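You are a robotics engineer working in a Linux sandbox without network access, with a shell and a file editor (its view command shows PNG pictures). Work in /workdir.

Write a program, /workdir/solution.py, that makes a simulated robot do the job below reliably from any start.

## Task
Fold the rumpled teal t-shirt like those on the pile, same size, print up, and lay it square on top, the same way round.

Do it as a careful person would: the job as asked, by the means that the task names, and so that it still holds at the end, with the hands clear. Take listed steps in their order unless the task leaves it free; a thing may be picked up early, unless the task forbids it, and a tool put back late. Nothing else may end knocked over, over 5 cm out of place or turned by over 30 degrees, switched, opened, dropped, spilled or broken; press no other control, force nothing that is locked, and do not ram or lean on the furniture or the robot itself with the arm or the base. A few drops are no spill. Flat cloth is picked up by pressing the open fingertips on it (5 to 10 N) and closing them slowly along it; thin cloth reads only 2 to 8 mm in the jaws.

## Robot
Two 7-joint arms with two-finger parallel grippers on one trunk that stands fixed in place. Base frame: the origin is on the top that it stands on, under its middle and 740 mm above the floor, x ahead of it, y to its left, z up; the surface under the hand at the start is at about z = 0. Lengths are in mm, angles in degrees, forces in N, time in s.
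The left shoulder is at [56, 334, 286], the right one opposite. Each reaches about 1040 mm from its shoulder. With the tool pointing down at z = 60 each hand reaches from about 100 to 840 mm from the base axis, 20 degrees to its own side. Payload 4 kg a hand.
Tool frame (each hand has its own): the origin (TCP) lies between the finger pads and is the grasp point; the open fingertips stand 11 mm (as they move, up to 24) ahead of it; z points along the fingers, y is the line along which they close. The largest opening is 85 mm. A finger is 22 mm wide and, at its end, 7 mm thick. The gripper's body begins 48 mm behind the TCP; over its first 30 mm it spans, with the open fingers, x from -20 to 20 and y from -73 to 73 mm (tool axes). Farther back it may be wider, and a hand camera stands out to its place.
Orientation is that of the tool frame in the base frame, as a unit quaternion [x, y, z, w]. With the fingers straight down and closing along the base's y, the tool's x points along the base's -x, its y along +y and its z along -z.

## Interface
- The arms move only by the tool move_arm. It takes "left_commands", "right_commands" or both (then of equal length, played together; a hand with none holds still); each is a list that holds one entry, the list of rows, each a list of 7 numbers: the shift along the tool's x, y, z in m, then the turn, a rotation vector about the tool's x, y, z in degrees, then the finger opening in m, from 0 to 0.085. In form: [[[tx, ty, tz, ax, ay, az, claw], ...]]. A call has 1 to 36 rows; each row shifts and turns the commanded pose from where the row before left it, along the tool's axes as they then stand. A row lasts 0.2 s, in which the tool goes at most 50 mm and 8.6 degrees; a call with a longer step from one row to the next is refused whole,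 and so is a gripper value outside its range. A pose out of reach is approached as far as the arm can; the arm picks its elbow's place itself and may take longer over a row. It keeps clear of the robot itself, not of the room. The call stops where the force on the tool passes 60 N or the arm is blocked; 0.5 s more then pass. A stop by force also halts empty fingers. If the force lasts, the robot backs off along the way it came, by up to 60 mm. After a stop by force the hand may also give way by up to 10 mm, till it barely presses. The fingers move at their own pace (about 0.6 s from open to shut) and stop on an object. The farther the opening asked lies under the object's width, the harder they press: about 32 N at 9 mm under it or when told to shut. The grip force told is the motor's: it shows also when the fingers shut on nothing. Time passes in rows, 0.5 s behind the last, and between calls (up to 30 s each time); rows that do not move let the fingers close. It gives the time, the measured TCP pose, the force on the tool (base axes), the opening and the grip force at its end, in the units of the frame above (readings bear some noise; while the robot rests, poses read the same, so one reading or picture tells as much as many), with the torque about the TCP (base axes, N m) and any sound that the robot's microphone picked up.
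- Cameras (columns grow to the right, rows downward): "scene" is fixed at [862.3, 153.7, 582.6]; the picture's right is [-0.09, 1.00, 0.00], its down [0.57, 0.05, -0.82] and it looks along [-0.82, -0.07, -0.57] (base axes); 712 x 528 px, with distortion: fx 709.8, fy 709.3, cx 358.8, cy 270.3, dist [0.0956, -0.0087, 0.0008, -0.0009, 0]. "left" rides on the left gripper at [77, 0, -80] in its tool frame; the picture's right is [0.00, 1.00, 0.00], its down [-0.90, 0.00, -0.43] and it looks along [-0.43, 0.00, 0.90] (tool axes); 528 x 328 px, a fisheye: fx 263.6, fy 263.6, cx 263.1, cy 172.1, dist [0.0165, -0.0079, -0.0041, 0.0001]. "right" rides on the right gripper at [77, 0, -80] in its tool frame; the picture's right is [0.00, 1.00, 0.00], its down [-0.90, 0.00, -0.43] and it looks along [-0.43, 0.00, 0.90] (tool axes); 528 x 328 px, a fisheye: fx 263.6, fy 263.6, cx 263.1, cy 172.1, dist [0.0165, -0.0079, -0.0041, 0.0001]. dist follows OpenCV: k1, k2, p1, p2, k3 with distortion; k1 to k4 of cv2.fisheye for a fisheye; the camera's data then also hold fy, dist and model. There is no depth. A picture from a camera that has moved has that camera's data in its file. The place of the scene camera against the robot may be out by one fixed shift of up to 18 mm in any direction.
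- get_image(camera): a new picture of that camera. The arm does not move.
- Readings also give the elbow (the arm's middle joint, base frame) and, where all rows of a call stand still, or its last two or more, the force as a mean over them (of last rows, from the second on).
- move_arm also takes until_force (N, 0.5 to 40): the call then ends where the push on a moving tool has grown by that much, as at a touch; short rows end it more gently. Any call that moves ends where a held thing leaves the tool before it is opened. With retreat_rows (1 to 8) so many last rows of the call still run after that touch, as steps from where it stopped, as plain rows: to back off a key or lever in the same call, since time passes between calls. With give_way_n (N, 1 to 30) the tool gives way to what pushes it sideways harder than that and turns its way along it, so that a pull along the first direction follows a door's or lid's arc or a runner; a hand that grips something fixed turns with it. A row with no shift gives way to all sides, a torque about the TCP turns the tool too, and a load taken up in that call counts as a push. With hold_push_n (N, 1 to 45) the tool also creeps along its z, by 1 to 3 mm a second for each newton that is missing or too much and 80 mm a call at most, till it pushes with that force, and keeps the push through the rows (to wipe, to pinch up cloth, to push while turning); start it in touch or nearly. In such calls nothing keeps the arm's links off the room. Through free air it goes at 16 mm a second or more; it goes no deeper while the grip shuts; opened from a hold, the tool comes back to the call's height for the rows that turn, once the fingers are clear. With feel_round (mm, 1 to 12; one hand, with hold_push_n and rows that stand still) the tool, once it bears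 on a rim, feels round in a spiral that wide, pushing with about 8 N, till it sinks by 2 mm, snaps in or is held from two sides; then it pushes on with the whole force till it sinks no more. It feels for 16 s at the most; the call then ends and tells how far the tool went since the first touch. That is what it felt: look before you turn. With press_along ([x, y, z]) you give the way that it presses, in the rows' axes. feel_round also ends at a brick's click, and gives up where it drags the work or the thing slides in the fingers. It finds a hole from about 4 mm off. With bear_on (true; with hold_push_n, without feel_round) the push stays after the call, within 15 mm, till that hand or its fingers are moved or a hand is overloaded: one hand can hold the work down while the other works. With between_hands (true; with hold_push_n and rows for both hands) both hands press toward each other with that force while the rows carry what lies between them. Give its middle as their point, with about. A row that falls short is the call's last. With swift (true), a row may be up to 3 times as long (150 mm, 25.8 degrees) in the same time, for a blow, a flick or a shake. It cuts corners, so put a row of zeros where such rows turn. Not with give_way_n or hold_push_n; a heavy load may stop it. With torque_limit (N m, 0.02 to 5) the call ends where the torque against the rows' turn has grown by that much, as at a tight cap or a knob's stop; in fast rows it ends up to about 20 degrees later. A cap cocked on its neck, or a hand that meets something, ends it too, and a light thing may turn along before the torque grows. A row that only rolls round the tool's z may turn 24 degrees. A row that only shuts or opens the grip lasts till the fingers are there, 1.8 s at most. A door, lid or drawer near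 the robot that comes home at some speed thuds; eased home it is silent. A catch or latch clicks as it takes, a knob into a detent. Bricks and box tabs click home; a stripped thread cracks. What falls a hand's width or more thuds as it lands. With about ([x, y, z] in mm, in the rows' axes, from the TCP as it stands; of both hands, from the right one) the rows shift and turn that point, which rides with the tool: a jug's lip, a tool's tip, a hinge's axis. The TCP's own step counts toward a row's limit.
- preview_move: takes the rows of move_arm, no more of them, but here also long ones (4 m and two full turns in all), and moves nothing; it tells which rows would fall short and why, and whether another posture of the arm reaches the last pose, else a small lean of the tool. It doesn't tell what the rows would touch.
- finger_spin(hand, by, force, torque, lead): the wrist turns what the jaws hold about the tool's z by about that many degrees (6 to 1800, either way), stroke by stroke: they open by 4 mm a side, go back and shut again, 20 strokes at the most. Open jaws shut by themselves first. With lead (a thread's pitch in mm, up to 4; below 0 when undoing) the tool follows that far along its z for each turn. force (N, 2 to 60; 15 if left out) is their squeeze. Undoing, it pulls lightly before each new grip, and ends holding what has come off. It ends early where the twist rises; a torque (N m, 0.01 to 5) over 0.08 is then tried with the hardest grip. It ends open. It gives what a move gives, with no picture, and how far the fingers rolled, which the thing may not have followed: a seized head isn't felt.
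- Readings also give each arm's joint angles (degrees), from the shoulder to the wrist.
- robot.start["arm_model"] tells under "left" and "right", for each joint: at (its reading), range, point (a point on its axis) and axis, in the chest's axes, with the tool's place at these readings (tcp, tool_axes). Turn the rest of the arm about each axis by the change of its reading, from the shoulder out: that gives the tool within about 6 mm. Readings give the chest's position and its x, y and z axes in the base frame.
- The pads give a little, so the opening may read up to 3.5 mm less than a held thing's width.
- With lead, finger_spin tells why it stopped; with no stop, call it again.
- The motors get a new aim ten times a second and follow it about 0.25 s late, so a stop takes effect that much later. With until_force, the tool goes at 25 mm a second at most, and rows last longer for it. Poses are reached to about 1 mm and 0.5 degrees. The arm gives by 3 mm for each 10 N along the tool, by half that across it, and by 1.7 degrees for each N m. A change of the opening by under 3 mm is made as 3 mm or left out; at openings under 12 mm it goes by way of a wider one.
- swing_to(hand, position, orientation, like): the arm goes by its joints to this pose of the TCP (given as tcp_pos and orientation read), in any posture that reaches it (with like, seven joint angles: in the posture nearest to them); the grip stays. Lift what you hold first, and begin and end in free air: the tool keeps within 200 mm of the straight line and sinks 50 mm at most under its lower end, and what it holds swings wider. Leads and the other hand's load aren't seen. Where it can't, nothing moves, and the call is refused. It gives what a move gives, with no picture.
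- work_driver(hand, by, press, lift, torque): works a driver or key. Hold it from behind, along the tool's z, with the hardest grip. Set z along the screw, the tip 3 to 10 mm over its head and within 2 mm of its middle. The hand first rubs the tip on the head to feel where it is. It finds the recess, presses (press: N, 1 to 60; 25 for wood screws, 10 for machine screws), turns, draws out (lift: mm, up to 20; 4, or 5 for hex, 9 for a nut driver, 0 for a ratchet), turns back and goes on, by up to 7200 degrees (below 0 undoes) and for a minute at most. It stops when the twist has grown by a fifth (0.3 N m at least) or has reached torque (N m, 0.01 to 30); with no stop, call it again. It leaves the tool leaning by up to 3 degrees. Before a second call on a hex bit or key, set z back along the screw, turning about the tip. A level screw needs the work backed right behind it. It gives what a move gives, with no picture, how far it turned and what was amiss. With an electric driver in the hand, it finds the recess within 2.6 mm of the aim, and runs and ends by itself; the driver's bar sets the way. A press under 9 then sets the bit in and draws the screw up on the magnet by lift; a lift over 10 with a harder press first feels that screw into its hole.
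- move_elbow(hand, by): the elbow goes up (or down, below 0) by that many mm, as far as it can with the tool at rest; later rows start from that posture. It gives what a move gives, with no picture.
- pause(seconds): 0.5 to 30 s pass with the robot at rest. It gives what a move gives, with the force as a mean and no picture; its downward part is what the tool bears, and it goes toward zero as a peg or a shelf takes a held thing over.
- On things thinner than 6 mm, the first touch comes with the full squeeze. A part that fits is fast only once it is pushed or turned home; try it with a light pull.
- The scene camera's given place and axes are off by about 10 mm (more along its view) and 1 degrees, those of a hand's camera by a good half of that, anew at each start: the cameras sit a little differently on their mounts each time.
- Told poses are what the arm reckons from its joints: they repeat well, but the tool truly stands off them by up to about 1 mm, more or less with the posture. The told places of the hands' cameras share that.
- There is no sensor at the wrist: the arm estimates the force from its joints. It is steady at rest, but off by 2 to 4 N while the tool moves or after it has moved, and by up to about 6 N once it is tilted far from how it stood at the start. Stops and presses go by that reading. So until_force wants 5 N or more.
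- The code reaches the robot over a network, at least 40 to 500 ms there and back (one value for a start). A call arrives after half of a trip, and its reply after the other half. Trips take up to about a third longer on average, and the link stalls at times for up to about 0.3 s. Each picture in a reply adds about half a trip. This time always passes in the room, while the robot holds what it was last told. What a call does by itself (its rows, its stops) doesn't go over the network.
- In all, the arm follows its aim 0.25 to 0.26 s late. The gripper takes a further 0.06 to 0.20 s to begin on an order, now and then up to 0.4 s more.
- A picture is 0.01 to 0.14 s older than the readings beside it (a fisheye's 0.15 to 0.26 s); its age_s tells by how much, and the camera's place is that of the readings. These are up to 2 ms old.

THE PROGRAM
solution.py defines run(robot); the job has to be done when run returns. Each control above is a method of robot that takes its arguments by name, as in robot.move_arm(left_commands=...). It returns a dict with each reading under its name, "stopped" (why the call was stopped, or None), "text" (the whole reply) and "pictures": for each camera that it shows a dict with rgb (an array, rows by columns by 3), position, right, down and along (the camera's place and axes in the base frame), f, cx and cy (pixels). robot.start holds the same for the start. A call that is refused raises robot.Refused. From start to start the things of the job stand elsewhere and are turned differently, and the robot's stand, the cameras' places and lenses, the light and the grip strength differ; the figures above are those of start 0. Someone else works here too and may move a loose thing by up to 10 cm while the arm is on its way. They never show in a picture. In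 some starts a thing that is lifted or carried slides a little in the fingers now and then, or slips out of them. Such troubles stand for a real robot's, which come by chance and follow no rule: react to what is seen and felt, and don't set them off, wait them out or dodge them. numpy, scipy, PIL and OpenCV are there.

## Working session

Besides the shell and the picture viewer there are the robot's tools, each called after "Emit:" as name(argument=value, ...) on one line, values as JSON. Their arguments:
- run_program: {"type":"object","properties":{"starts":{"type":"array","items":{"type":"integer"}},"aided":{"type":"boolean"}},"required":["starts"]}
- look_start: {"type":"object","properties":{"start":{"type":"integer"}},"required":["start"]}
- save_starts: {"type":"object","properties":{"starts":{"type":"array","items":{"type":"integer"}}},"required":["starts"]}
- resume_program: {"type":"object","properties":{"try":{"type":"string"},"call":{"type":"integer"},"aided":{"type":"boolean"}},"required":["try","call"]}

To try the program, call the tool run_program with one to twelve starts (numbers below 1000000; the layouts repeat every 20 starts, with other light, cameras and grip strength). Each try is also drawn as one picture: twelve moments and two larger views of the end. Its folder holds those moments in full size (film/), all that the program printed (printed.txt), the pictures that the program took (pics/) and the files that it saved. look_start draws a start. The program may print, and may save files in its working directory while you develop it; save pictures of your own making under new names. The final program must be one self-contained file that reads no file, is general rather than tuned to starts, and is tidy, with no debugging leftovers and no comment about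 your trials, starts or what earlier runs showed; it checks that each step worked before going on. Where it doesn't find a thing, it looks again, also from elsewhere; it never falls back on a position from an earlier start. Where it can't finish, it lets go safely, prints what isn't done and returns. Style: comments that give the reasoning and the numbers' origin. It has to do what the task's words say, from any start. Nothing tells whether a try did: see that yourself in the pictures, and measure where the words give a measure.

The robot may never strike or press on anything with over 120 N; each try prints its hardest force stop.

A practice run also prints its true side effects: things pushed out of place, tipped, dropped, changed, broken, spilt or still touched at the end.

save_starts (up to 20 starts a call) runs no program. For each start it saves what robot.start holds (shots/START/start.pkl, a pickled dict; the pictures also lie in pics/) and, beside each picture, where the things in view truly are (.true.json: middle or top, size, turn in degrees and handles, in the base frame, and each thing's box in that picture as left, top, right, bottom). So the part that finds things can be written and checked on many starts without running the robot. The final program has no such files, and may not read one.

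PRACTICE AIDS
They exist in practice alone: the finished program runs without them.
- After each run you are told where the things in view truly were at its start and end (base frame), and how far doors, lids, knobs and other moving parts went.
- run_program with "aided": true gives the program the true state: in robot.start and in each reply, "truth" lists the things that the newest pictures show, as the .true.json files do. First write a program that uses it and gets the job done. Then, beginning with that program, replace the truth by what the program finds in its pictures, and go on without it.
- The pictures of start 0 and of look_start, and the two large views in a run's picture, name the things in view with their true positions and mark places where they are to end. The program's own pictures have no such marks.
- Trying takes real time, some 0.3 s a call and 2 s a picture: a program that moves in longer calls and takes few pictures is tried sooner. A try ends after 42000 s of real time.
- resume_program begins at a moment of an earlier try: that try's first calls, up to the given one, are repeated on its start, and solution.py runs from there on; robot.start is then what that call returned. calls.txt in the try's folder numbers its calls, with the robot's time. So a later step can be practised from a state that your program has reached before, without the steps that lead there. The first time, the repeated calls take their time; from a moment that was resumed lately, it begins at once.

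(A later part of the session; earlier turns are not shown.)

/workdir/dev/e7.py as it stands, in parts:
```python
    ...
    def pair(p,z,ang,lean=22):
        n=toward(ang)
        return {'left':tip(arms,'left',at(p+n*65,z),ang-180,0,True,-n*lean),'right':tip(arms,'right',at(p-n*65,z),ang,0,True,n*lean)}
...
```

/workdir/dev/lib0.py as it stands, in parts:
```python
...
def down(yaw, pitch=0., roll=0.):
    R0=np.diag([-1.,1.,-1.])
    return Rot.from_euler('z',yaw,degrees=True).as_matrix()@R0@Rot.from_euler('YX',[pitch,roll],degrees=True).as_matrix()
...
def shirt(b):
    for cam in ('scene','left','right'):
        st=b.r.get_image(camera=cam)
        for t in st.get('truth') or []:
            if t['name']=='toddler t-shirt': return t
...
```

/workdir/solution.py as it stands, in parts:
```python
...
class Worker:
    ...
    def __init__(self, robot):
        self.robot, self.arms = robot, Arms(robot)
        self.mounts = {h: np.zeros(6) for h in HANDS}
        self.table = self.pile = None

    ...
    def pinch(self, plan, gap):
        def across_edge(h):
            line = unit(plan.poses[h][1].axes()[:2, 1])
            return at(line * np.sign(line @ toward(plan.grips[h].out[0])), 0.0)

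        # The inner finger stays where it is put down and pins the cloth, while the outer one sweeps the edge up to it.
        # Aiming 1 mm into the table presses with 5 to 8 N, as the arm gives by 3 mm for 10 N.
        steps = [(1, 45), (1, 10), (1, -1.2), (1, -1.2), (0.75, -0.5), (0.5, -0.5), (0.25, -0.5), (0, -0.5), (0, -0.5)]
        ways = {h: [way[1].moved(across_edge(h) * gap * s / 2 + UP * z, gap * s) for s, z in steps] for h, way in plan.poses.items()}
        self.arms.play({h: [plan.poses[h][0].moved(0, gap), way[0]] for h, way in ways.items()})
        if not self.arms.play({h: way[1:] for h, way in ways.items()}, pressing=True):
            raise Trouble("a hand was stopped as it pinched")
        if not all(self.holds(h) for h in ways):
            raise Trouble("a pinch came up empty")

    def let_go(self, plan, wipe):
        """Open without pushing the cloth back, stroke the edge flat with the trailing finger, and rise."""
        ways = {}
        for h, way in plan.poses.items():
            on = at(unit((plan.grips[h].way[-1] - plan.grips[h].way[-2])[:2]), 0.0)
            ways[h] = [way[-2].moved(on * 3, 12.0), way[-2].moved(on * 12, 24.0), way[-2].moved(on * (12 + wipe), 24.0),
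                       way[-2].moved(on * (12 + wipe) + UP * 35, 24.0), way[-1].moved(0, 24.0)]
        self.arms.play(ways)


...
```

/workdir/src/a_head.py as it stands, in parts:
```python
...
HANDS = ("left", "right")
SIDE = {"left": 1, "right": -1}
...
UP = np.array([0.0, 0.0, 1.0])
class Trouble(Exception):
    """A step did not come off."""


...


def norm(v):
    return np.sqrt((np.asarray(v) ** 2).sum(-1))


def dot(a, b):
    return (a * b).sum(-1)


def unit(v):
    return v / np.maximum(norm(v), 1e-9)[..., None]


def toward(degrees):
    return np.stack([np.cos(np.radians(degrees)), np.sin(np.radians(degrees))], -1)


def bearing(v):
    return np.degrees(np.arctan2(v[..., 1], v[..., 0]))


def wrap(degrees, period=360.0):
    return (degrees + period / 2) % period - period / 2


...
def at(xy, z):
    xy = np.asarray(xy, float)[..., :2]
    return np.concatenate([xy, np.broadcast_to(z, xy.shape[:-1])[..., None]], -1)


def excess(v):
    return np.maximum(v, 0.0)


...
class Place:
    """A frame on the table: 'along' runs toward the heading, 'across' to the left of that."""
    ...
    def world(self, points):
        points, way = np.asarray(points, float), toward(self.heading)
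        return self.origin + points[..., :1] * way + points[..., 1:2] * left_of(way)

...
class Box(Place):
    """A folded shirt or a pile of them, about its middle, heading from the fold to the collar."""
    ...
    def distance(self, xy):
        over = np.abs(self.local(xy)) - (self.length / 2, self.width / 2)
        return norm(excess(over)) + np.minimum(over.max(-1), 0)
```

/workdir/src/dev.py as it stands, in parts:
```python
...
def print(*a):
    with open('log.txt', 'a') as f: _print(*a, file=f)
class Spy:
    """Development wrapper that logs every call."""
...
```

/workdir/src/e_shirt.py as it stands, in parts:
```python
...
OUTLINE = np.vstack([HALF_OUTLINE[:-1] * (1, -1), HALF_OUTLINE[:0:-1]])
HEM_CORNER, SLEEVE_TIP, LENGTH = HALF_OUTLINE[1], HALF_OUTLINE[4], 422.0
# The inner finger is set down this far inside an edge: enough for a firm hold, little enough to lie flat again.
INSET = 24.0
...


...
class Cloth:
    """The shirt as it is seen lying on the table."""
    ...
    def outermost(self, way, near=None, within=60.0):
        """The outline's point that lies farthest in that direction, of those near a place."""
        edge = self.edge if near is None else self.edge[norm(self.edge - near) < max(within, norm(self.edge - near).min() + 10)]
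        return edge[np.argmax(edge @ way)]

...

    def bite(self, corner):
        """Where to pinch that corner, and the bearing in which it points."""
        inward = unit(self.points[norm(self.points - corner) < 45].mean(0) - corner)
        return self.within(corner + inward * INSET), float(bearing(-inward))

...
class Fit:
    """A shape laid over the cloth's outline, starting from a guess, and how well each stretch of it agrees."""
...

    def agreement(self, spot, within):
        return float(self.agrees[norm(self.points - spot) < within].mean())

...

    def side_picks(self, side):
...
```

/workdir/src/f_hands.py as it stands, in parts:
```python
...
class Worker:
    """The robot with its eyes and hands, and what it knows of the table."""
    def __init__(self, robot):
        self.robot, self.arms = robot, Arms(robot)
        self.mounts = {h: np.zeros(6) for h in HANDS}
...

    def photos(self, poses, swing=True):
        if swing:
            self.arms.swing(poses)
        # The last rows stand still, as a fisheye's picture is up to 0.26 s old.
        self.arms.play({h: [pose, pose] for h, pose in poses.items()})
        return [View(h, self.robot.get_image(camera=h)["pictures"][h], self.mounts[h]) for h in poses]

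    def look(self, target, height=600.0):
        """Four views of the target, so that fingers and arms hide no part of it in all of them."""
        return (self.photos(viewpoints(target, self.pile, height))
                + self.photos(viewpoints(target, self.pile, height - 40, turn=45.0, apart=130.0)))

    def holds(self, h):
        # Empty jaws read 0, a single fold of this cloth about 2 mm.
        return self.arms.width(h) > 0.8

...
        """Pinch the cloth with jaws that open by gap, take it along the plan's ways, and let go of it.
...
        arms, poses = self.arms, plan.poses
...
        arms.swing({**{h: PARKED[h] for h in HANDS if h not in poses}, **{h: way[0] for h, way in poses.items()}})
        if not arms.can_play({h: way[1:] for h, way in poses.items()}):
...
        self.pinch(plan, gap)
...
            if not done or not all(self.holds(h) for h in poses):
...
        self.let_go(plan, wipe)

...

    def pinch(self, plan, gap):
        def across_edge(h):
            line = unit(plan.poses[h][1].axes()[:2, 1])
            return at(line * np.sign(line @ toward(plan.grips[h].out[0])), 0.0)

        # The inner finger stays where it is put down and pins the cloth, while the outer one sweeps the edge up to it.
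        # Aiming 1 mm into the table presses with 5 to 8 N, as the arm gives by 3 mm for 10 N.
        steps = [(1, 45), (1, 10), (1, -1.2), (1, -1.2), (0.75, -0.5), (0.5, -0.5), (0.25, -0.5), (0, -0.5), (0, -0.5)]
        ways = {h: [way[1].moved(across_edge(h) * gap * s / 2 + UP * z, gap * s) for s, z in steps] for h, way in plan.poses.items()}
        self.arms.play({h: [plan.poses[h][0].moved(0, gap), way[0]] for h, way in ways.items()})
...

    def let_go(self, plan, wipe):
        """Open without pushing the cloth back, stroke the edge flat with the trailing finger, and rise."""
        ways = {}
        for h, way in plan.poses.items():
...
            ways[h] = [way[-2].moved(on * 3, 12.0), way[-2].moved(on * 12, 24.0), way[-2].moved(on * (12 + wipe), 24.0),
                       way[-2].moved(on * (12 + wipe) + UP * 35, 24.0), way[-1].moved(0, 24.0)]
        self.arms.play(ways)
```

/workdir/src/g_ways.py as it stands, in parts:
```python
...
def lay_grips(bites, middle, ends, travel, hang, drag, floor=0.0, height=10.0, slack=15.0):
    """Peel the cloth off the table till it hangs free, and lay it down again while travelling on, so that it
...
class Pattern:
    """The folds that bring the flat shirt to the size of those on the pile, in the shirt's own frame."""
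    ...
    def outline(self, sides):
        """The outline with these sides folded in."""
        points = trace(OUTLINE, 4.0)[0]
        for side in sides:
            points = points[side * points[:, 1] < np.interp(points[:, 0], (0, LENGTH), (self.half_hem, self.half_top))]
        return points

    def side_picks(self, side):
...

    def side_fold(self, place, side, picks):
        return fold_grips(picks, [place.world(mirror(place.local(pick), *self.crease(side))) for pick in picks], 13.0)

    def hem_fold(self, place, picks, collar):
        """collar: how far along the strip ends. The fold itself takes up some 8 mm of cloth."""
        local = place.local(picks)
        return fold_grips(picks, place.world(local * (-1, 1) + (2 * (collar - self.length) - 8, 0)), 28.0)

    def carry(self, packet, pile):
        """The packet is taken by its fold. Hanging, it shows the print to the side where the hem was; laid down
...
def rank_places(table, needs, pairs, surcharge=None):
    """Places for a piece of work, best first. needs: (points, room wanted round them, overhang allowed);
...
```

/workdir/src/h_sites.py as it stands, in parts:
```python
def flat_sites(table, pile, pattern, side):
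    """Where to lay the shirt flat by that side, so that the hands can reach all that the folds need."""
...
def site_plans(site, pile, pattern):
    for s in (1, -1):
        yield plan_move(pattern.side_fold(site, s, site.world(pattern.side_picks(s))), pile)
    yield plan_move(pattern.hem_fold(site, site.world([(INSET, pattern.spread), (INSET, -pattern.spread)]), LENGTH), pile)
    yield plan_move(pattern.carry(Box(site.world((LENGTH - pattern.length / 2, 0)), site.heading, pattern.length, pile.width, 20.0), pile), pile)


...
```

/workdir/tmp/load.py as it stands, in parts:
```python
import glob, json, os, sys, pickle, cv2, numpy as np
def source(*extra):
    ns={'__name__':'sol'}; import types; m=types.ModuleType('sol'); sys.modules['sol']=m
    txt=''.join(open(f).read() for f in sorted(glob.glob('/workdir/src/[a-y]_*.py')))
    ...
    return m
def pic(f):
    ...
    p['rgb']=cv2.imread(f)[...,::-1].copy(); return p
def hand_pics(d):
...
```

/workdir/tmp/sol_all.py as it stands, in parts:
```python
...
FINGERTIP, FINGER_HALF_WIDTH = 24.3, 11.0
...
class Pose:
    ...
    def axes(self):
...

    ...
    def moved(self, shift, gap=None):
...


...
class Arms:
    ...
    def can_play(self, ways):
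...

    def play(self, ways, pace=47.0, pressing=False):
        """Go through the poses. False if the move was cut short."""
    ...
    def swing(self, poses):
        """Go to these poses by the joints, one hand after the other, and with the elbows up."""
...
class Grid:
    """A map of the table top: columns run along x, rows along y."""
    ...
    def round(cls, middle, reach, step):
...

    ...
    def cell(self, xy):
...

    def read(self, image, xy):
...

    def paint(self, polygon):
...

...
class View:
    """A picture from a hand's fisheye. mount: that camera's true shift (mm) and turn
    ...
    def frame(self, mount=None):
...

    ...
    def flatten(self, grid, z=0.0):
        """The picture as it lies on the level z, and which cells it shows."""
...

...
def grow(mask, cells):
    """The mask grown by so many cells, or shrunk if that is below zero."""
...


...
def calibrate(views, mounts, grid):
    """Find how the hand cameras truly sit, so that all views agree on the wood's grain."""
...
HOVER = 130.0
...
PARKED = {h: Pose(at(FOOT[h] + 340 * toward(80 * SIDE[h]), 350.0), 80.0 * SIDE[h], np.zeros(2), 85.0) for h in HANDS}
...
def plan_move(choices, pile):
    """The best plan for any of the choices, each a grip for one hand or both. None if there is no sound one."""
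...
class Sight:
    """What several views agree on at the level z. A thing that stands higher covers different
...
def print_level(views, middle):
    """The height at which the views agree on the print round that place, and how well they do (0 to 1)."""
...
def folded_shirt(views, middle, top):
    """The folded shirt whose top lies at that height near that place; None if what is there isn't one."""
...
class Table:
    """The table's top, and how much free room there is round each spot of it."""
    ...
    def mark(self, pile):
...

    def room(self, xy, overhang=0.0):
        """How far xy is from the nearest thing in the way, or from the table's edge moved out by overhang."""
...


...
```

View /workdir/tmp/a.png

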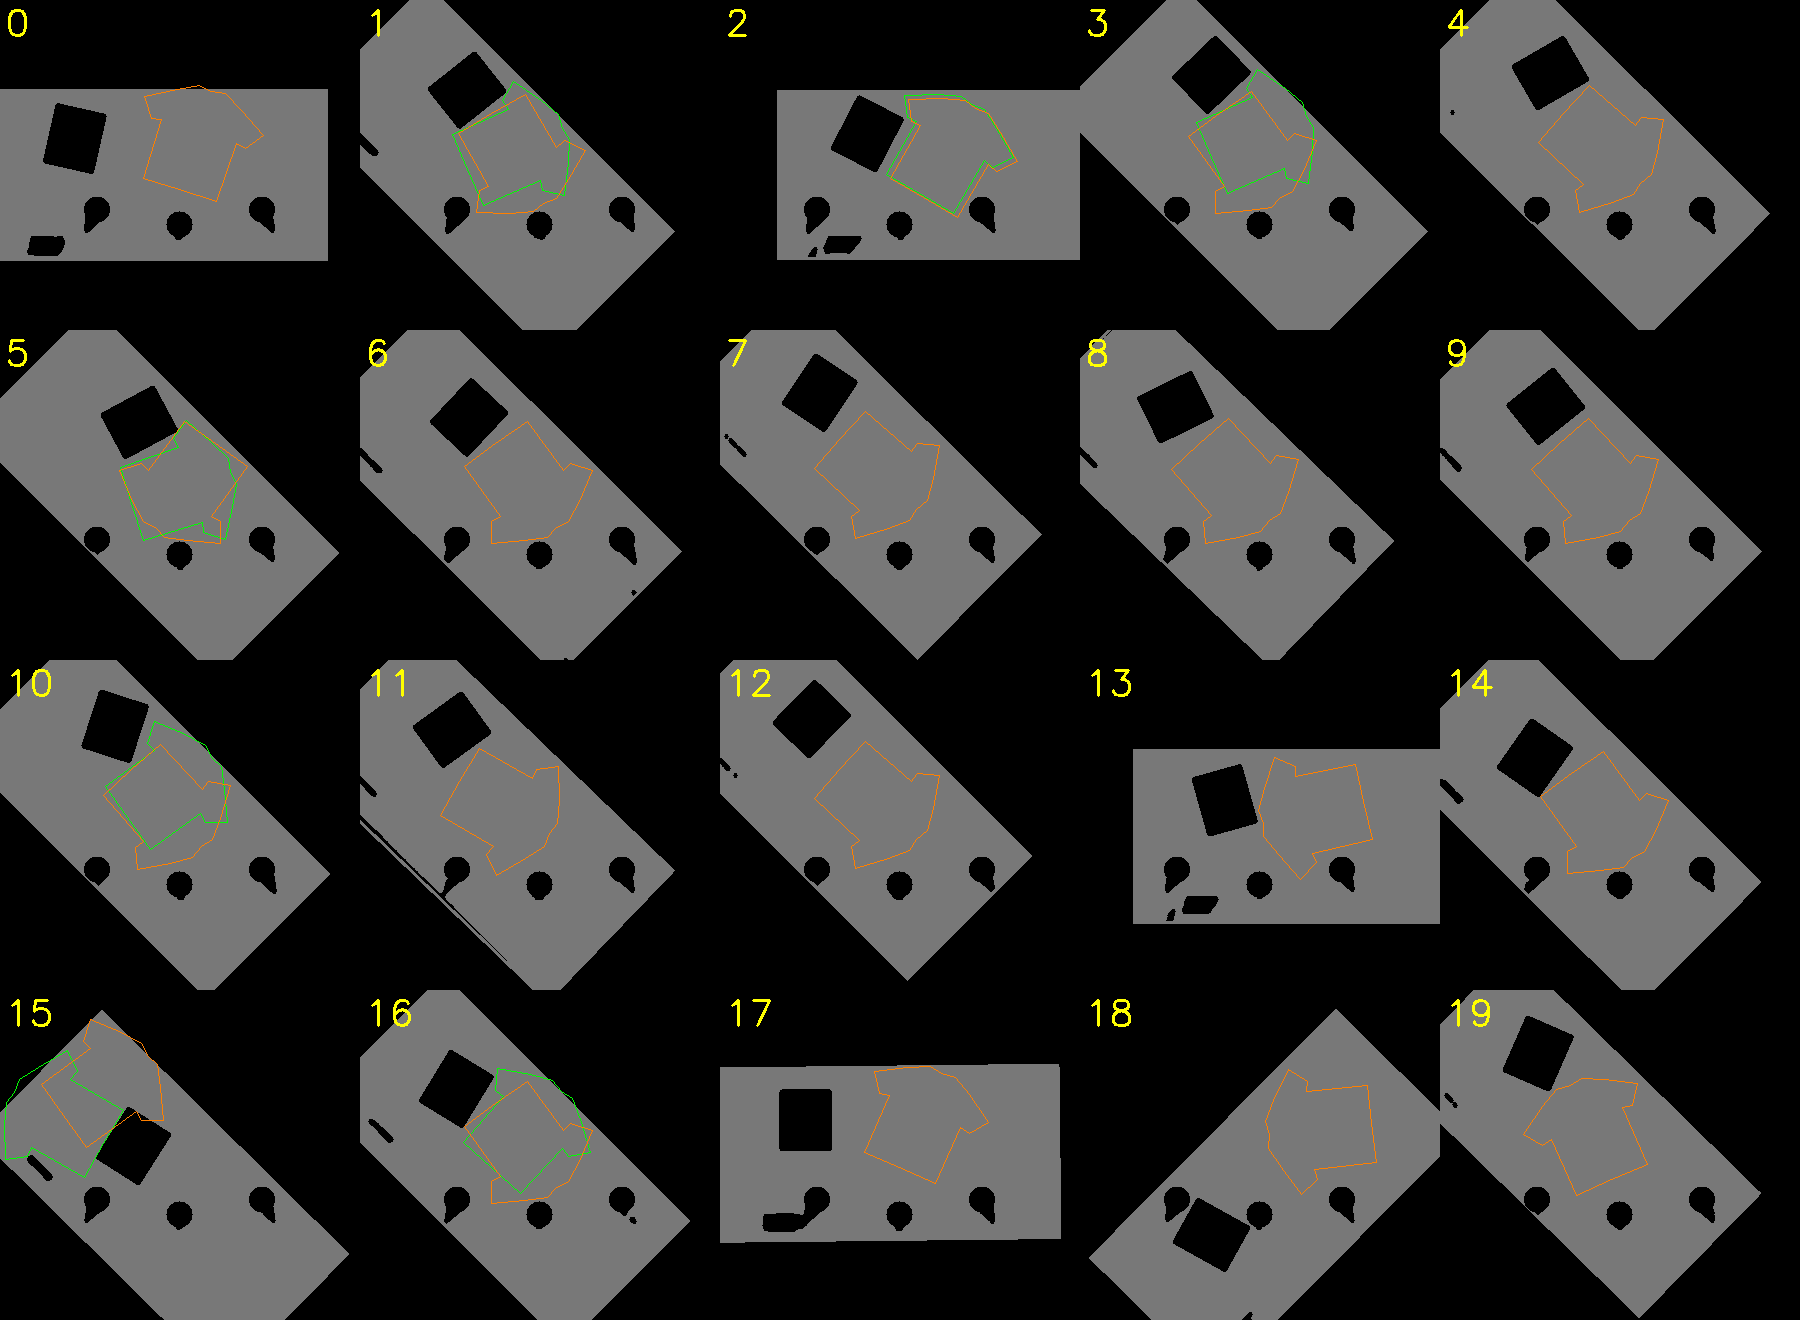

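```bash
cd /workdir; python3 - <<'E'
s=open('src/a_head.py').read()
s=s.replace('''    """A step did not come off."""
''','''    """A step did not come off."""


class Missed(Trouble):
    """A step did not begin: the cloth lies much as it did."""
''')
open('src/a_head.py','w').write(s)

s=open('src/f_hands.py').read()
a=s.index('    def handle'); b=s.index('    def pinch')
s=s[:a]+'''    def handle(self, plan, gap=32.0, wipe=24.0, turn_back=False):
        """Pinch the cloth with jaws that open by gap, take it along the plan's ways, and let go of it.
        If it slips from one hand, the other lays it down all the same, or with turn_back where it came from."""
        arms, poses = self.arms, plan.poses
        self.released = np.mean([grip.way[-1, :2] for grip in plan.grips.values()], 0)
        arms.swing({**{h: PARKED[h] for h in HANDS if h not in poses}, **{h: way[0] for h, way in poses.items()}})
        if not arms.can_play({h: way[1:] for h, way in poses.items()}):
            raise Missed("the arms can't follow the planned way")
        self.pinch(plan, gap)
        grip = next(iter(plan.grips.values()))
        reached, last = 1, len(grip.way)
        for stop in ([grip.rest + 1] if grip.rest else []) + [last]:
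            done = arms.play({h: way[reached + 1:stop + 1] for h, way in poses.items()})
            if not done or not all(self.holds(h) for h in poses):
                reached = min(range(reached, stop + 1), key=lambda k: sum(norm(way[k].p - arms.aim[h].p) for h, way in poses.items()))
                if any(self.holds(h) for h in poses):
                    rest = range(reached, 1, -1) if turn_back else range(min(reached + 1, last), last + 1)
                    arms.play({h: [way[k] for k in rest or [2]] for h, way in poses.items()})
                self.drop(poses)
                raise Trouble("the cloth slipped on the way" if done or arms.now["stopped"] else "an arm fell short on the way")
            reached = stop
        self.let_go(plan, wipe)

    def drop(self, hands):
        """Open the jaws where they are, and rise."""
        aim = self.arms.aim
        self.arms.play({h: [aim[h].moved(0, 40.0), aim[h].moved(UP * excess(HOVER + 25 - aim[h].p[2]), 40.0)] for h in hands})

'''+s[b:]
s=s.replace('''        if not self.arms.play({h: way[1:] for h, way in ways.items()}, pressing=True):
            raise Trouble("a hand was stopped as it pinched")
        if not all(self.holds(h) for h in ways):
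            raise Trouble("a pinch came up empty")
''','''        if not self.arms.play({h: way[1:] for h, way in ways.items()}, pressing=True) or not all(self.holds(h) for h in ways):
            self.drop(ways)
            raise Missed("a pinch came up empty")
''')
s=s.replace('''            on = at(unit((plan.grips[h].way[-1] - plan.grips[h].way[-2])[:2]), 0.0)
''','''            line = unit(way[-2].axes()[:2, 1])
            on = at(line * (line @ unit((plan.grips[h].way[-1] - plan.grips[h].way[-2])[:2])), 0.0)
''')
s=s.replace("self.table = self.pile = None","self.table = self.pile = self.released = None")
open('src/f_hands.py','w').write(s)

s=open('src/e_shirt.py').read()
s=s.replace('''    def bite(self''','''    def within(self, spot):
        """The nearest place where a finger is wholly on the cloth."""
        inner = self.grid.xy[grow(self.mask, -round(FINGER_HALF_WIDTH / self.grid.step))]
        return inner[np.argmin(norm(inner - spot))] if len(inner) else spot

    def bite(self''')
s=s.replace("return corner + inward * INSET, float","return self.within(corner + inward * INSET), float")
s=s.replace('''    def agreement(self, spot, within):
        return float(self.agrees[norm(self.points - spot) < within].mean())
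''','''    def agreement(self, spot, within):
        return float(self.agrees[norm(self.points - spot) < within].mean())

    def corner(self, spot, facing, within=60.0):
        """The cloth's outermost point near that spot of the shape and in that direction, both in the shape's frame."""
        return self.place.local(self.cloth.outermost(Place(np.zeros(2), self.place.heading).world(facing), self.place.world(spot), within))

    def side_picks(self, side):
        """Where to pinch the sleeve's tip and the hem's corner on that side."""
        flip = np.array([1, side])
        corners = np.array([self.corner(SLEEVE_TIP * flip, (0.15, side), 90.0), self.corner(HEM_CORNER * flip, (-1, side))])
        return np.array([self.cloth.within(pick) for pick in self.place.world(corners + SIDE_INSETS * flip)])
''')
s=s.replace('''INSET = 24.0
''','''INSET = 24.0
SIDE_INSETS = np.array([(-4, -INSET), (15, -INSET)])
''')
open('src/e_shirt.py','w').write(s)
s=open('src/g_ways.py').read()
s=s.replace("return np.array([SLEEVE_TIP - (4, INSET), HEM_CORNER + (15, -INSET)]) * (1, side)","return (np.array([SLEEVE_TIP, HEM_CORNER]) + SIDE_INSETS) * (1, side)")
open('src/g_ways.py','w').write(s)
E
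cat >> src/h_sites.py <<'E'


def lanes(table, middle):
    """Where to draw the shirt out by one corner, which ends at the place's origin, so that both its ends can be pinched."""
    line = np.column_stack([np.arange(-500, 1, 50.0), np.zeros(11)])
    needs = [(line[2:-1], 85, 30), (np.array([(10, 0), (-420, 0), (-500, 0)]), 50, 0), (np.array([(-560, 0)]), 20, 60)]
    return rank_places(table, needs, [(line[-1:], line[:3])], lambda place: 0.1 * norm(place.world([(-580, 0)])[:, 0] - middle))


def spreads(table, a, b):
    """Where to lay the shirt down by two far ends, so that either end can be pinched together with the far corner."""
    half = np.array([(15, 250), (-100, 250), (-200, 220), (-300, 150), (-310, 50)], float)
    needs = [(np.vstack([half, half * (1, -1)]), 20, 0), (np.array([(-130, -100), (-130, 0), (-130, 100)]), 110, 0),
             (np.array([(-350, -130), (-350, 0), (-350, 130)]), 10, 60)]
    pairs = [([(0, 225)], [(0, -225)])] + [([(0, 225 * s)], [(-280, 130 * s)]) for s in (1, -1)]
    return rank_places(table, needs, pairs, lambda place: 0.4 * abs(wrap(place.heading + 90 - bearing(a - b), 180)))
E
cat > src/j_job.py <<'E'


# ---------------------------------------------------------------- the job

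class Job(Worker):
    def survey(self):
        """Look over the whole table, learn how the hand cameras sit, and find the pile and the shirt."""
        def poses(x, y, z, heading, lean):
            return {h: Pose(np.array([x, y * SIDE[h], z], float), heading * SIDE[h], toward(heading * SIDE[h]) * lean, 85.0) for h in HANDS}

        # The hand that stands farther out goes first, to make way for the other.
        first = poses(400, 330, 480, 0, 22)
        self.arms.swing({h: first[h] for h in sorted(HANDS, key=lambda h: -SIDE[h] * self.arms.aim[h].p[1])})
        views = []
        # Ahead, inward, outward, then two low ones: near and far views together tell a camera's shift from its turn.
        for spot in [(420, 230, 560, -20, 22), (330, 230, 540, -95, 22), (340, 480, 520, 70, 25), (330, 230, 300, -30, 25), (260, 300, 330, 40, 10)]:
            views += self.photos(poses(*spot), swing=False)
        for _ in range(2):
            calibrate(views, self.mounts, Grid((-200, -700), (900, 700), 2.0))
        self.table = Table(views)
        found = []
        for piece in self.table.pieces:
            top, agreement = print_level(views, piece.mean(0))
            box = folded_shirt(views, piece.mean(0), top)
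            if box is not None and box.distance(piece.mean(0)) < 0:
                found.append((agreement, box))
        if not found:
            raise Trouble("no pile of folded shirts in sight")
        self.pile = max(found, key=lambda entry: entry[0])[1]
        self.table.mark(self.pile)
        self.pattern = Pattern(self.pile)
        others = [piece for piece in self.table.pieces if self.pile.distance(piece.mean(0)) > 0]
        if not others:
            raise Trouble("no rumpled shirt in sight")
        self.where, self.sites, self.drawn = others[0].mean(0), {}, None

    def find(self, level=4.0):
        """Look at the shirt."""
        for _ in range(3):
            sight = Sight(self.look(self.where), Grid.round(self.where, 560, 2.0), level, self.pile)
            pieces = [piece for piece in sight.pieces(2500) if (self.table.room(sight.grid.xy[piece]) > -10).mean() > 0.3]
            if not pieces:
                continue
            cloth, aimed = Cloth(sight, pieces[0]), self.where
            self.where = cloth.middle
            if norm(cloth.middle - aimed) < 170:
                return cloth
        raise Trouble("the shirt is not to be seen")

    def first_plan(self, places, choices, tries=12):
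        for _, place in itertools.islice(places, tries):
            plan = plan_move(choices(place), self.pile)
            if plan:
                return plan, place
        return None, None

    def draw_out(self, cloth):
        """Hang the shirt by one end and trail it out on the table. What hung lowest is a corner of it, and now lies farthest back."""
        corners = list(cloth.ends())
        if self.drawn is not None:
            corners.sort(key=lambda corner: -norm(corner - self.drawn))
        corners += [cloth.outermost(toward(way)) for way in range(0, 360, 60)]
        for corner in corners:
            bite = cloth.bite(corner)
            if self.table.room(bite[0] + 36 * toward(bite[1])) < 3:
                continue
            plan, lane = self.first_plan(lanes(self.table, cloth.middle), lambda lane: lay_grips(
                [bite], cloth.middle, [lane.origin], lane.heading, hang=510.0, drag=50.0, slack=20.0), 6)
            if plan:
                self.where, self.drawn = lane.world((-220, 0)), lane.origin
                return self.handle(plan)
        raise Trouble("no end of the shirt is within reach")

    def spread(self, cloth):
        """Lift the shirt by both ends and lay it down sideways: it then lies open but for one fold along that line."""
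        bites = [cloth.bite(corner) for corner in cloth.ends()]
        half = min(norm(bites[0][0] - bites[1][0]), 450.0) / 2
        plan, place = self.first_plan(spreads(self.table, *cloth.ends()), lambda place: [
            choice for s in (1, -1) for choice in lay_grips(bites, cloth.middle, place.world([(0, s * half), (0, -s * half)]),
                                                            place.heading, hang=330.0, drag=50.0, slack=20.0)])
        if plan:
            self.where, self.drawn = place.world((-130, 0)), None
            self.handle(plan, wipe=0.0)
        return plan is not None

    def good_sites(self, side):
        for cost, site in itertools.islice(flat_sites(self.table, self.pile, self.pattern, side), 14):
            key = (*site.origin, site.heading)
            if key not in self.sites:
                self.sites[key] = all(site_plans(site, self.pile, self.pattern))
            if self.sites[key]:
                yield cost, site

    def lay_flat(self, cloth, fit, side, print_up):
        """Lift the shirt by the sleeve and the hem of one side and trail it out, print down, where it is to be folded.
        Laid down with those corners on its other side, it has been turned over."""
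        to = -side if print_up else side
        bites = [(pick, fit.place.heading + 90 * side) for pick in fit.side_picks(side)]
        ends = self.pattern.side_picks(to)
        plan, site = self.first_plan(self.good_sites(to), lambda site: lay_grips(
            bites, cloth.middle, site.world(ends), site.heading + 90 * to, hang=SLEEVE_TIP[1] + abs(ends[:, 1].mean()) + 10, drag=60.0), 5)
        if plan:
            self.where, self.drawn = site.world((LENGTH / 2, 0)), None
            self.handle(plan)
        return plan is not None

    def open_up(self):
        """Work the shirt open till it lies flat, print down."""
        for _ in range(9):
            cloth = self.find()
            fit = cloth.fit(OUTLINE)[0]
            print_up = len(cloth.ink) * cloth.grid.step ** 2 > 500
            showing = {s: (fit.agreement(SLEEVE_TIP * (1, s), 75), fit.agreement(HEM_CORNER * (1, s), 75)) for s in (1, -1)}
            print('fit', round(fit.score), fit.place, 'stray', fit.stray, 'missing', fit.missing, np.round(list(showing.values()), 2).tolist(), print_up, 'area', cloth.area, 'len', norm(np.subtract(*cloth.ends())))
            if not print_up and fit.stray < 1500 and fit.missing < 3000 and min(pair[1] for pair in showing.values()) > 0.6:
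                return fit
            sides = sorted((s for s, (sleeve, hem) in showing.items() if fit.score > 450 and sleeve > 0.25 and hem > 0.35), key=lambda s: -sum(showing[s]))
            try:
                if any(self.lay_flat(cloth, fit, s, print_up) for s in sides):
                    continue
                if self.drawn is None or norm(np.subtract(*cloth.ends())) < 450 or not self.spread(cloth):
                    self.draw_out(cloth)
            except Trouble as trouble:
                print(trouble)
        raise Trouble("the shirt would not lie flat")

    def fold_over(self, choices, **how):
        plan = plan_move(choices, self.pile)
        if plan is None:
            raise Trouble("the hands can't reach the next fold")
        self.handle(plan, **how)

    def fold(self, fit):
        """Both sides to the middle, then the hem up to the shoulders. Gives the packet."""
        pattern, done = self.pattern, []
        for side in (1, -1):
            self.fold_over(pattern.side_fold(fit.place, side, fit.side_picks(side)))
            done.append(side)
            self.where = fit.place.world((LENGTH / 2, 0))
            fit = Fit(self.find(), pattern.outline(done), fit.place)
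            print('fold', side, round(fit.score), fit.place, 'stray', fit.stray, 'missing', fit.missing)
            if fit.stray > 1500 or fit.missing > 4000:
                raise Trouble("a side fold is not straight")
        picks = [(fit.corner((0, across), (-1, 0), 20.0)[0] + INSET + 2, across) for across in (pattern.spread, -pattern.spread)]
        collar = fit.corner((LENGTH, 0), (1, 0), 100.0)[0]
        self.fold_over(pattern.hem_fold(fit.place, fit.place.world(picks), collar), gap=40.0)
        self.where = fit.place.world((LENGTH - pattern.length / 2, 0))
        local = fit.place.local(self.find(10.0).edge)
        low, high = np.percentile(local, (4, 96), axis=0)
        packet = Box(fit.place.world((low + high) / 2), fit.place.heading, *(high - low), 20.0)
        print('packet', packet, local.min(0), local.max(0))
        return packet

    def stack(self, packet):
        self.fold_over(self.pattern.carry(packet, self.pile), gap=42.0, wipe=8.0, turn_back=True)
        self.final = self.look(self.pile.origin, 480.0)

    def do(self):
        self.survey()
        for _ in range(2):
            fit = self.open_up()
            try:
                return self.stack(self.fold(fit))
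            except Trouble as trouble:
                print(trouble)
        raise Trouble("the shirt is not folded")


def run(robot):
    job = Job(robot)
    try:
        job.do()
    except Trouble as trouble:
        print("Not done:", trouble)
    job.arms.swing(PARKED)
E
cat > dev/hook.py <<'E'
import pickle as _pickle, traceback as _tb
np.set_printoptions(precision=1,suppress=True,legacy='1.25')
_run=run; _find=Job.find; _handle=Worker.handle; _survey=Job.survey; _stack=Job.stack; _N=[0]
def _north(im): return np.ascontiguousarray(np.swapaxes(im,0,1)[::-1,::-1])
def _ortho(views,g,z):
    ims=[]
    for v in views:
        rgb,sh=v.flatten(g,z); rgb[~sh]=np.nan; ims.append(rgb)
    import warnings
    with warnings.catch_warnings():
        warnings.simplefilter('ignore'); im=np.nan_to_num(np.nanmedian(ims,0))
    return im[...,::-1].astype(np.uint8).copy()
def find(self,*a,**k):
    c=_find(self,*a,**k); _N[0]+=1; g=Grid.round(c.middle,330,1.5)
    im=_ortho(c.sight.views,g,4)
    cv2.imwrite(f'o{_N[0]:02d}.png',_north(im))
    _pickle.dump(dict(low=c.grid.low,mask=np.packbits(c.mask),ink=np.packbits(c.sight.ink&c.mask),shape=c.mask.shape,middle=c.middle,truth=self.robot.truth,call=self.robot.n),open(f'o{_N[0]:02d}.pkl','wb'))
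    print('LOOK',_N[0],'call',self.robot.n,'middle',c.middle)
    return c
def handle(self,plan,*a,**k):
    import sys
    print('HANDLE',sys._getframe(1).f_code.co_name,'call',self.robot.n,round(plan.cost,1),round(plan.fault,1),{h:(g.way[0,:2].round().tolist(),g.way[-1].round().tolist()) for h,g in plan.grips.items()})
    return _handle(self,plan,*a,**k)
def survey(self):
    _survey(self); print('SURVEY',self.pile,self.where,self.mounts)
    _pickle.dump(dict(mounts=self.mounts,pile=vars(self.pile)),open('survey.pkl','wb'))
def stack(self,packet):
    r=_stack(self,packet); g=Grid.round(self.pile.origin,165,0.75)
    im=_ortho(self.final[:1],g,75); cv2.polylines(im,[g.cell(self.pile.corners()).astype(np.int32)],True,(0,0,255),1)
    cv2.imwrite('o99.png',_north(im)); return r
Job.find=find; Worker.handle=handle; Job.survey=survey; Job.stack=stack
def run(robot):
    try: _run(Spy(robot))
    except Exception: print(_tb.format_exc()); raise
E
cat > tmp/t9.py <<'E'
import sys; sys.path.insert(0,'tmp')
from load import *; import time
S=source(); np.set_printoptions(precision=0,suppress=True,legacy='1.25')
D=pickle.load(open('tmp/tables.pkl','rb')); M=pickle.load(open('tmp/mounts.pkl','rb'))
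# outline fit on the flat shirt of the earlier experiment
P=hand_pics('runs/010_start0'); print([p[2][-14:] for p in P][:12])
pile=S.Box(np.array([342.,418]),167.,224,187,58.)
for k in range(0,12,2):
    vs=[S.View(p[0],p[1],M[0]['mounts'][p[0]]) for p in P[k:k+2]]
    t=time.time(); s=S.Sight(vs,S.Grid.round(np.array([330,0.]),560,2.),4,pile); ps=s.pieces(2500)
    if not ps: continue
    c=S.Cloth(s,ps[0]); f=c.fit(S.OUTLINE)
    print(k,c.area,np.mean(S.dot(c.edge-c.middle,c.normal)),[(round(x.score),x.place.origin,round(x.place.heading),x.stray,x.missing) for x in f[:2]],round(time.time()-t,1))
class Fake: pass
for i in (0,1,5,12,13):
    j=S.Job.__new__(S.Job); j.table=D[i]['table']; j.pile=D[i]['pile']; j.table.mark(j.pile); j.pattern=S.Pattern(j.pile); j.sites={}; j.drawn=None
    def handle(plan,**k): print('   ',round(plan.cost,1),{h:(g.way[0,:2],g.way[6],g.way[-1]) for h,g in plan.grips.items()},round(time.time()-t,1)); j.plan=plan
    j.handle=handle
    def cloth(poly):
        s=Fake(); s.grid=S.Grid.round(poly.mean(0),560,2.); s.ink=np.zeros(s.grid.shape,bool); return S.Cloth(s,s.grid.paint(poly))
    h=D[i]['heap']; t=time.time(); print(i); j.draw_out(cloth(h[S.spatial.ConvexHull(h).vertices]))
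    g=next(iter(j.plan.grips.values())); lane=S.Place(g.way[-1,:2],S.bearing(g.way[-1]-g.way[6]))
    t=time.time(); print(j.spread(cloth(lane.world([(24,0),(-150,70),(-400,40),(-480,0),(-300,-70),(-100,-50)]))))
    a,b=[g.way[-1,:2] for g in j.plan.grips.values()]; g=next(iter(j.plan.grips.values())); back=S.unit((g.way[6]-g.way[-1])[:2])
    for a,b in ((a,b),(b,a)):
        u=S.unit(b-a); poly=np.array([a+u*x+back*y for x,y in [(-24,0),(127,196),(90,304),(223,289),(314,272),(400,190),(487,0)]])
        poly=poly if np.cross(u,back)<0 else poly[::-1]
        side=1 if np.cross(u,back)>0 else -1
        pl=S.Place(np.zeros(2),S.bearing(u)+side*52.5); pl.origin=a-24*u-pl.world((0,155*side))
        c=cloth(pl.world(S.OUTLINE[[k for k in range(len(S.OUTLINE)) if not (S.OUTLINE[k,1]*side<=0 and S.OUTLINE[k,0]<300)]])); f=c.fit(S.OUTLINE)[0]
        for up in (True,False):
            t=time.time(); print(round(f.score),j.lay_flat(c,f,side if S.norm(f.place.origin-pl.origin)<20 else 0,up))
E
timeout 550 python3 tmp/t9.py 2>&1 | sed 's/array//g' | grep -v Deprec | cut -c1-250
```

```text
  poly=poly if np.cross(u,back)<0 else poly[::-1]
  side=1 if np.cross(u,back)>0 else -1
['s/047_left.png', '/048_right.png', 's/053_left.png', '/054_right.png', 's/061_left.png', '/062_right.png', 's/072_left.png', '/073_right.png', 's/078_left.png', '/079_right.png', 's/085_left.png', '/086_right.png']
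0 139540.0 179.8744185976605 [(1354, ([126., -34.]), 361, 0.0, 1352.0), (1354, ([126., -34.]), 1, 0.0, 1352.0)] 0.2
2 35072.0 84.64533556823909 [(411, ([399., -27.]), 123, 0.0, 95340.0), (411, ([399., -27.]), 123, 0.0, 95340.0)] 0.2
4 106472.0 159.08292885508834 [(753, ([126., -34.]), 362, 0.0, 28504.0), (753, ([126., -34.]), 2, 0.0, 28504.0)] 0.2
6 74488.0 127.45416965578765 [(405, ([119.,  30.]), 3, 1704.0, 60528.0), (405, ([119.,  31.]), 363, 1628.0, 60516.0)] 0.2
8 21764.0 73.79183421654886 [(273, ([122., -92.]), 3, 0.0, 106672.0), (273, ([122., -92.]), 3, 0.0, 106672.0)] 0.2
10 74060.0 126.87688805034811 [(407, ([119.,  32.]), 3, 1648.0, 60796.0), (406, ([119.,  32.]), 363, 1648.0, 60452.0)] 0.2
0
    0.4 {'right': (([426.,  13.]), ([407.,  93., 535.]), ([ 348., -464.,   10.]))} 0.4
    1.4 {'left': (([397., -17.]), ([ 89., 179., 355.]), ([467., 139.,  10.])), 'right': (([ 349., -455.]), ([  43., -259.,  355.]), ([ 421., -299.,   10.]))} 1.1
True
    5.0 {'right': (([172.,  63.]), ([ 333., -399.,  511.]), ([502., 120.,  10.])), 'left': (([456., 139.]), ([  55., -309.,  416.]), ([195., 120.,  10.]))} 5.1
986 True
    1.8 {'right': (([172.,  63.]), ([531., 209., 511.]), ([ 362., -310.,   10.])), 'left': (([456., 139.]), ([253., 300., 416.]), ([ 114., -129.,   10.]))} 0.9
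986 True
    4.0 {'left': (([ 148., -162.]), ([531., 209., 511.]), ([ 362., -310.,   10.])), 'right': (([ 410., -288.]), ([253., 300., 416.]), ([ 114., -129.,   10.]))} 1.0
984 True
    18.8 {'right': (([ 148., -162.]), ([ 447., -288.,  511.]), ([447., 258.,  10.])), 'left': (([ 410., -288.]), ([ 155., -288.,  416.]), ([155., 163.,  10.]))} 18.9
984 True
1
    0.2 {'left': (([269., -96.]), ([279.,  19., 535.]), ([220., 576.,  10.]))} 0.4
    3.6 {'right': (([266., 131.]), ([552.,  92., 355.]), ([ 270., -162.,   10.])), 'left': (([222., 565.]), ([260., 416., 355.]), ([-22., 162.,  10.]))} 3.2
True
    4.4 {'right': (([411., 108.]), ([  53., -123.,  511.]), ([551.,  99.,  10.])), 'left': (([ 275., -150.]), ([-66., 144., 416.]), ([346., 328.,  10.]))} 7.6
988 True
    4.9 {'right': (([411., 108.]), ([637., 122., 511.]), ([ 138., -100.,   10.])), 'left': (([ 275., -150.]), ([518., 388., 416.]), ([106., 205.,  10.]))} 8.6
988 True
    9.1 {'right': (([264., 273.]), ([637., 122., 511.]), ([ 138., -100.,   10.])), 'left': (([-10., 167.]), ([518., 388., 416.]), ([106., 205.,  10.]))} 0.8
987 True
    6.3 {'right': (([264., 273.]), ([  53., -123.,  511.]), ([551.,  99.,  10.])), 'left': (([-10., 167.]), ([-66., 144., 416.]), ([346., 328.,  10.]))} 1.6
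987 True
5
    0.2 {'left': (([ 294., -107.]), ([257., -29., 535.]), ([316., 528.,  10.]))} 0.4
    2.1 {'left': (([315., 519.]), ([-17., 220., 355.]), ([344., 338.,  10.])), 'right': (([267.,  81.]), ([ 119., -199.,  355.]), ([480., -82.,  10.]))} 0.8
True
990 False
    3.1 {'right': (([105., 148.]), ([653.,  10., 511.]), ([ 154., -212.,   10.])), 'left': (([335., 326.]), ([534., 276., 416.]), ([122.,  93.,  10.]))} 1.1
990 True
    2.4 {'right': (([174., -68.]), ([653.,  10., 511.]), ([ 154., -212.,   10.])), 'left': (([468., -82.]), ([534., 276., 416.]), ([122.,  93.,  10.]))} 0.8
990 True
990 False
12
    0.6 {'left': (([426., -78.]), ([448.,  -4., 535.]), ([332., 544.,  10.]))} 0.4
    0.1 {'left': (([334., 535.]), ([123., 404., 355.]), ([501., 443.,  10.])), 'right': (([424., 103.]), ([169., -35., 355.]), ([547.,   5.,  10.]))} 0.9
True
    1.3 {'right': (([228., 307.]), ([ 17., 226., 511.]), ([ 423., -139.,   10.])), 'left': (([490., 433.]), ([212., 443., 416.]), ([547., 141.,  10.]))} 6.8
983 True
    1.4 {'right': (([228., 307.]), ([ 492., -202.,  511.]), ([ 87., 163.,  10.])), 'left': (([490., 433.]), ([688.,  15., 416.]), ([353., 317.,  10.]))} 2.3
983 True
    1.5 {'right': (([252.,  81.]), ([ 492., -202.,  511.]), ([ 87., 163.,  10.])), 'left': (([536.,   5.]), ([688.,  15., 416.]), ([353., 317.,  10.]))} 1.7
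985 True
    1.2 {'right': (([252.,  81.]), ([ 17., 226., 511.]), ([ 423., -139.,   10.])), 'left': (([536.,   5.]), ([212., 443., 416.]), ([547., 141.,  10.]))} 1.9
985 True
13
    0.2 {'right': (([ 418., -319.]), ([ 373., -203.,  535.]), ([  44., -656.,   10.]))} 0.3
    0.0 {'left': (([ 310., -291.]), ([128.,  -3., 355.]), ([508.,  -3.,  10.])), 'right': (([  50., -649.]), ([ 128., -445.,  355.]), ([ 508., -445.,   10.]))} 0.6
True
    3.4 {'left': (([ 222., -111.]), ([581., -49., 511.]), ([  47., -163.,   10.])), 'right': (([496.,  -9.]), ([ 642., -335.,  416.]), ([ 201., -429.,   10.]))} 5.6
983 True
    27.3 {'left': (([ 222., -111.]), ([ -45., -182.,  511.]), ([489., -69.,  10.])), 'right': (([496.,  -9.]), ([  16., -468.,  416.]), ([ 457., -374.,   10.]))} 1.7
983 True
    11.5 {'left': (([ 222., -337.]), ([ -45., -182.,  511.]), ([489., -69.,  10.])), 'right': (([ 496., -439.]), ([  16., -468.,  416.]), ([ 457., -374.,   10.]))} 1.0
987 True
    3.8 {'left': (([ 222., -337.]), ([581., -49., 511.]), ([  47., -163.,   10.])), 'right': (([ 496., -439.]), ([ 642., -335.,  416.]), ([ 201., -429.,   10.]))} 0.8
987 True
```

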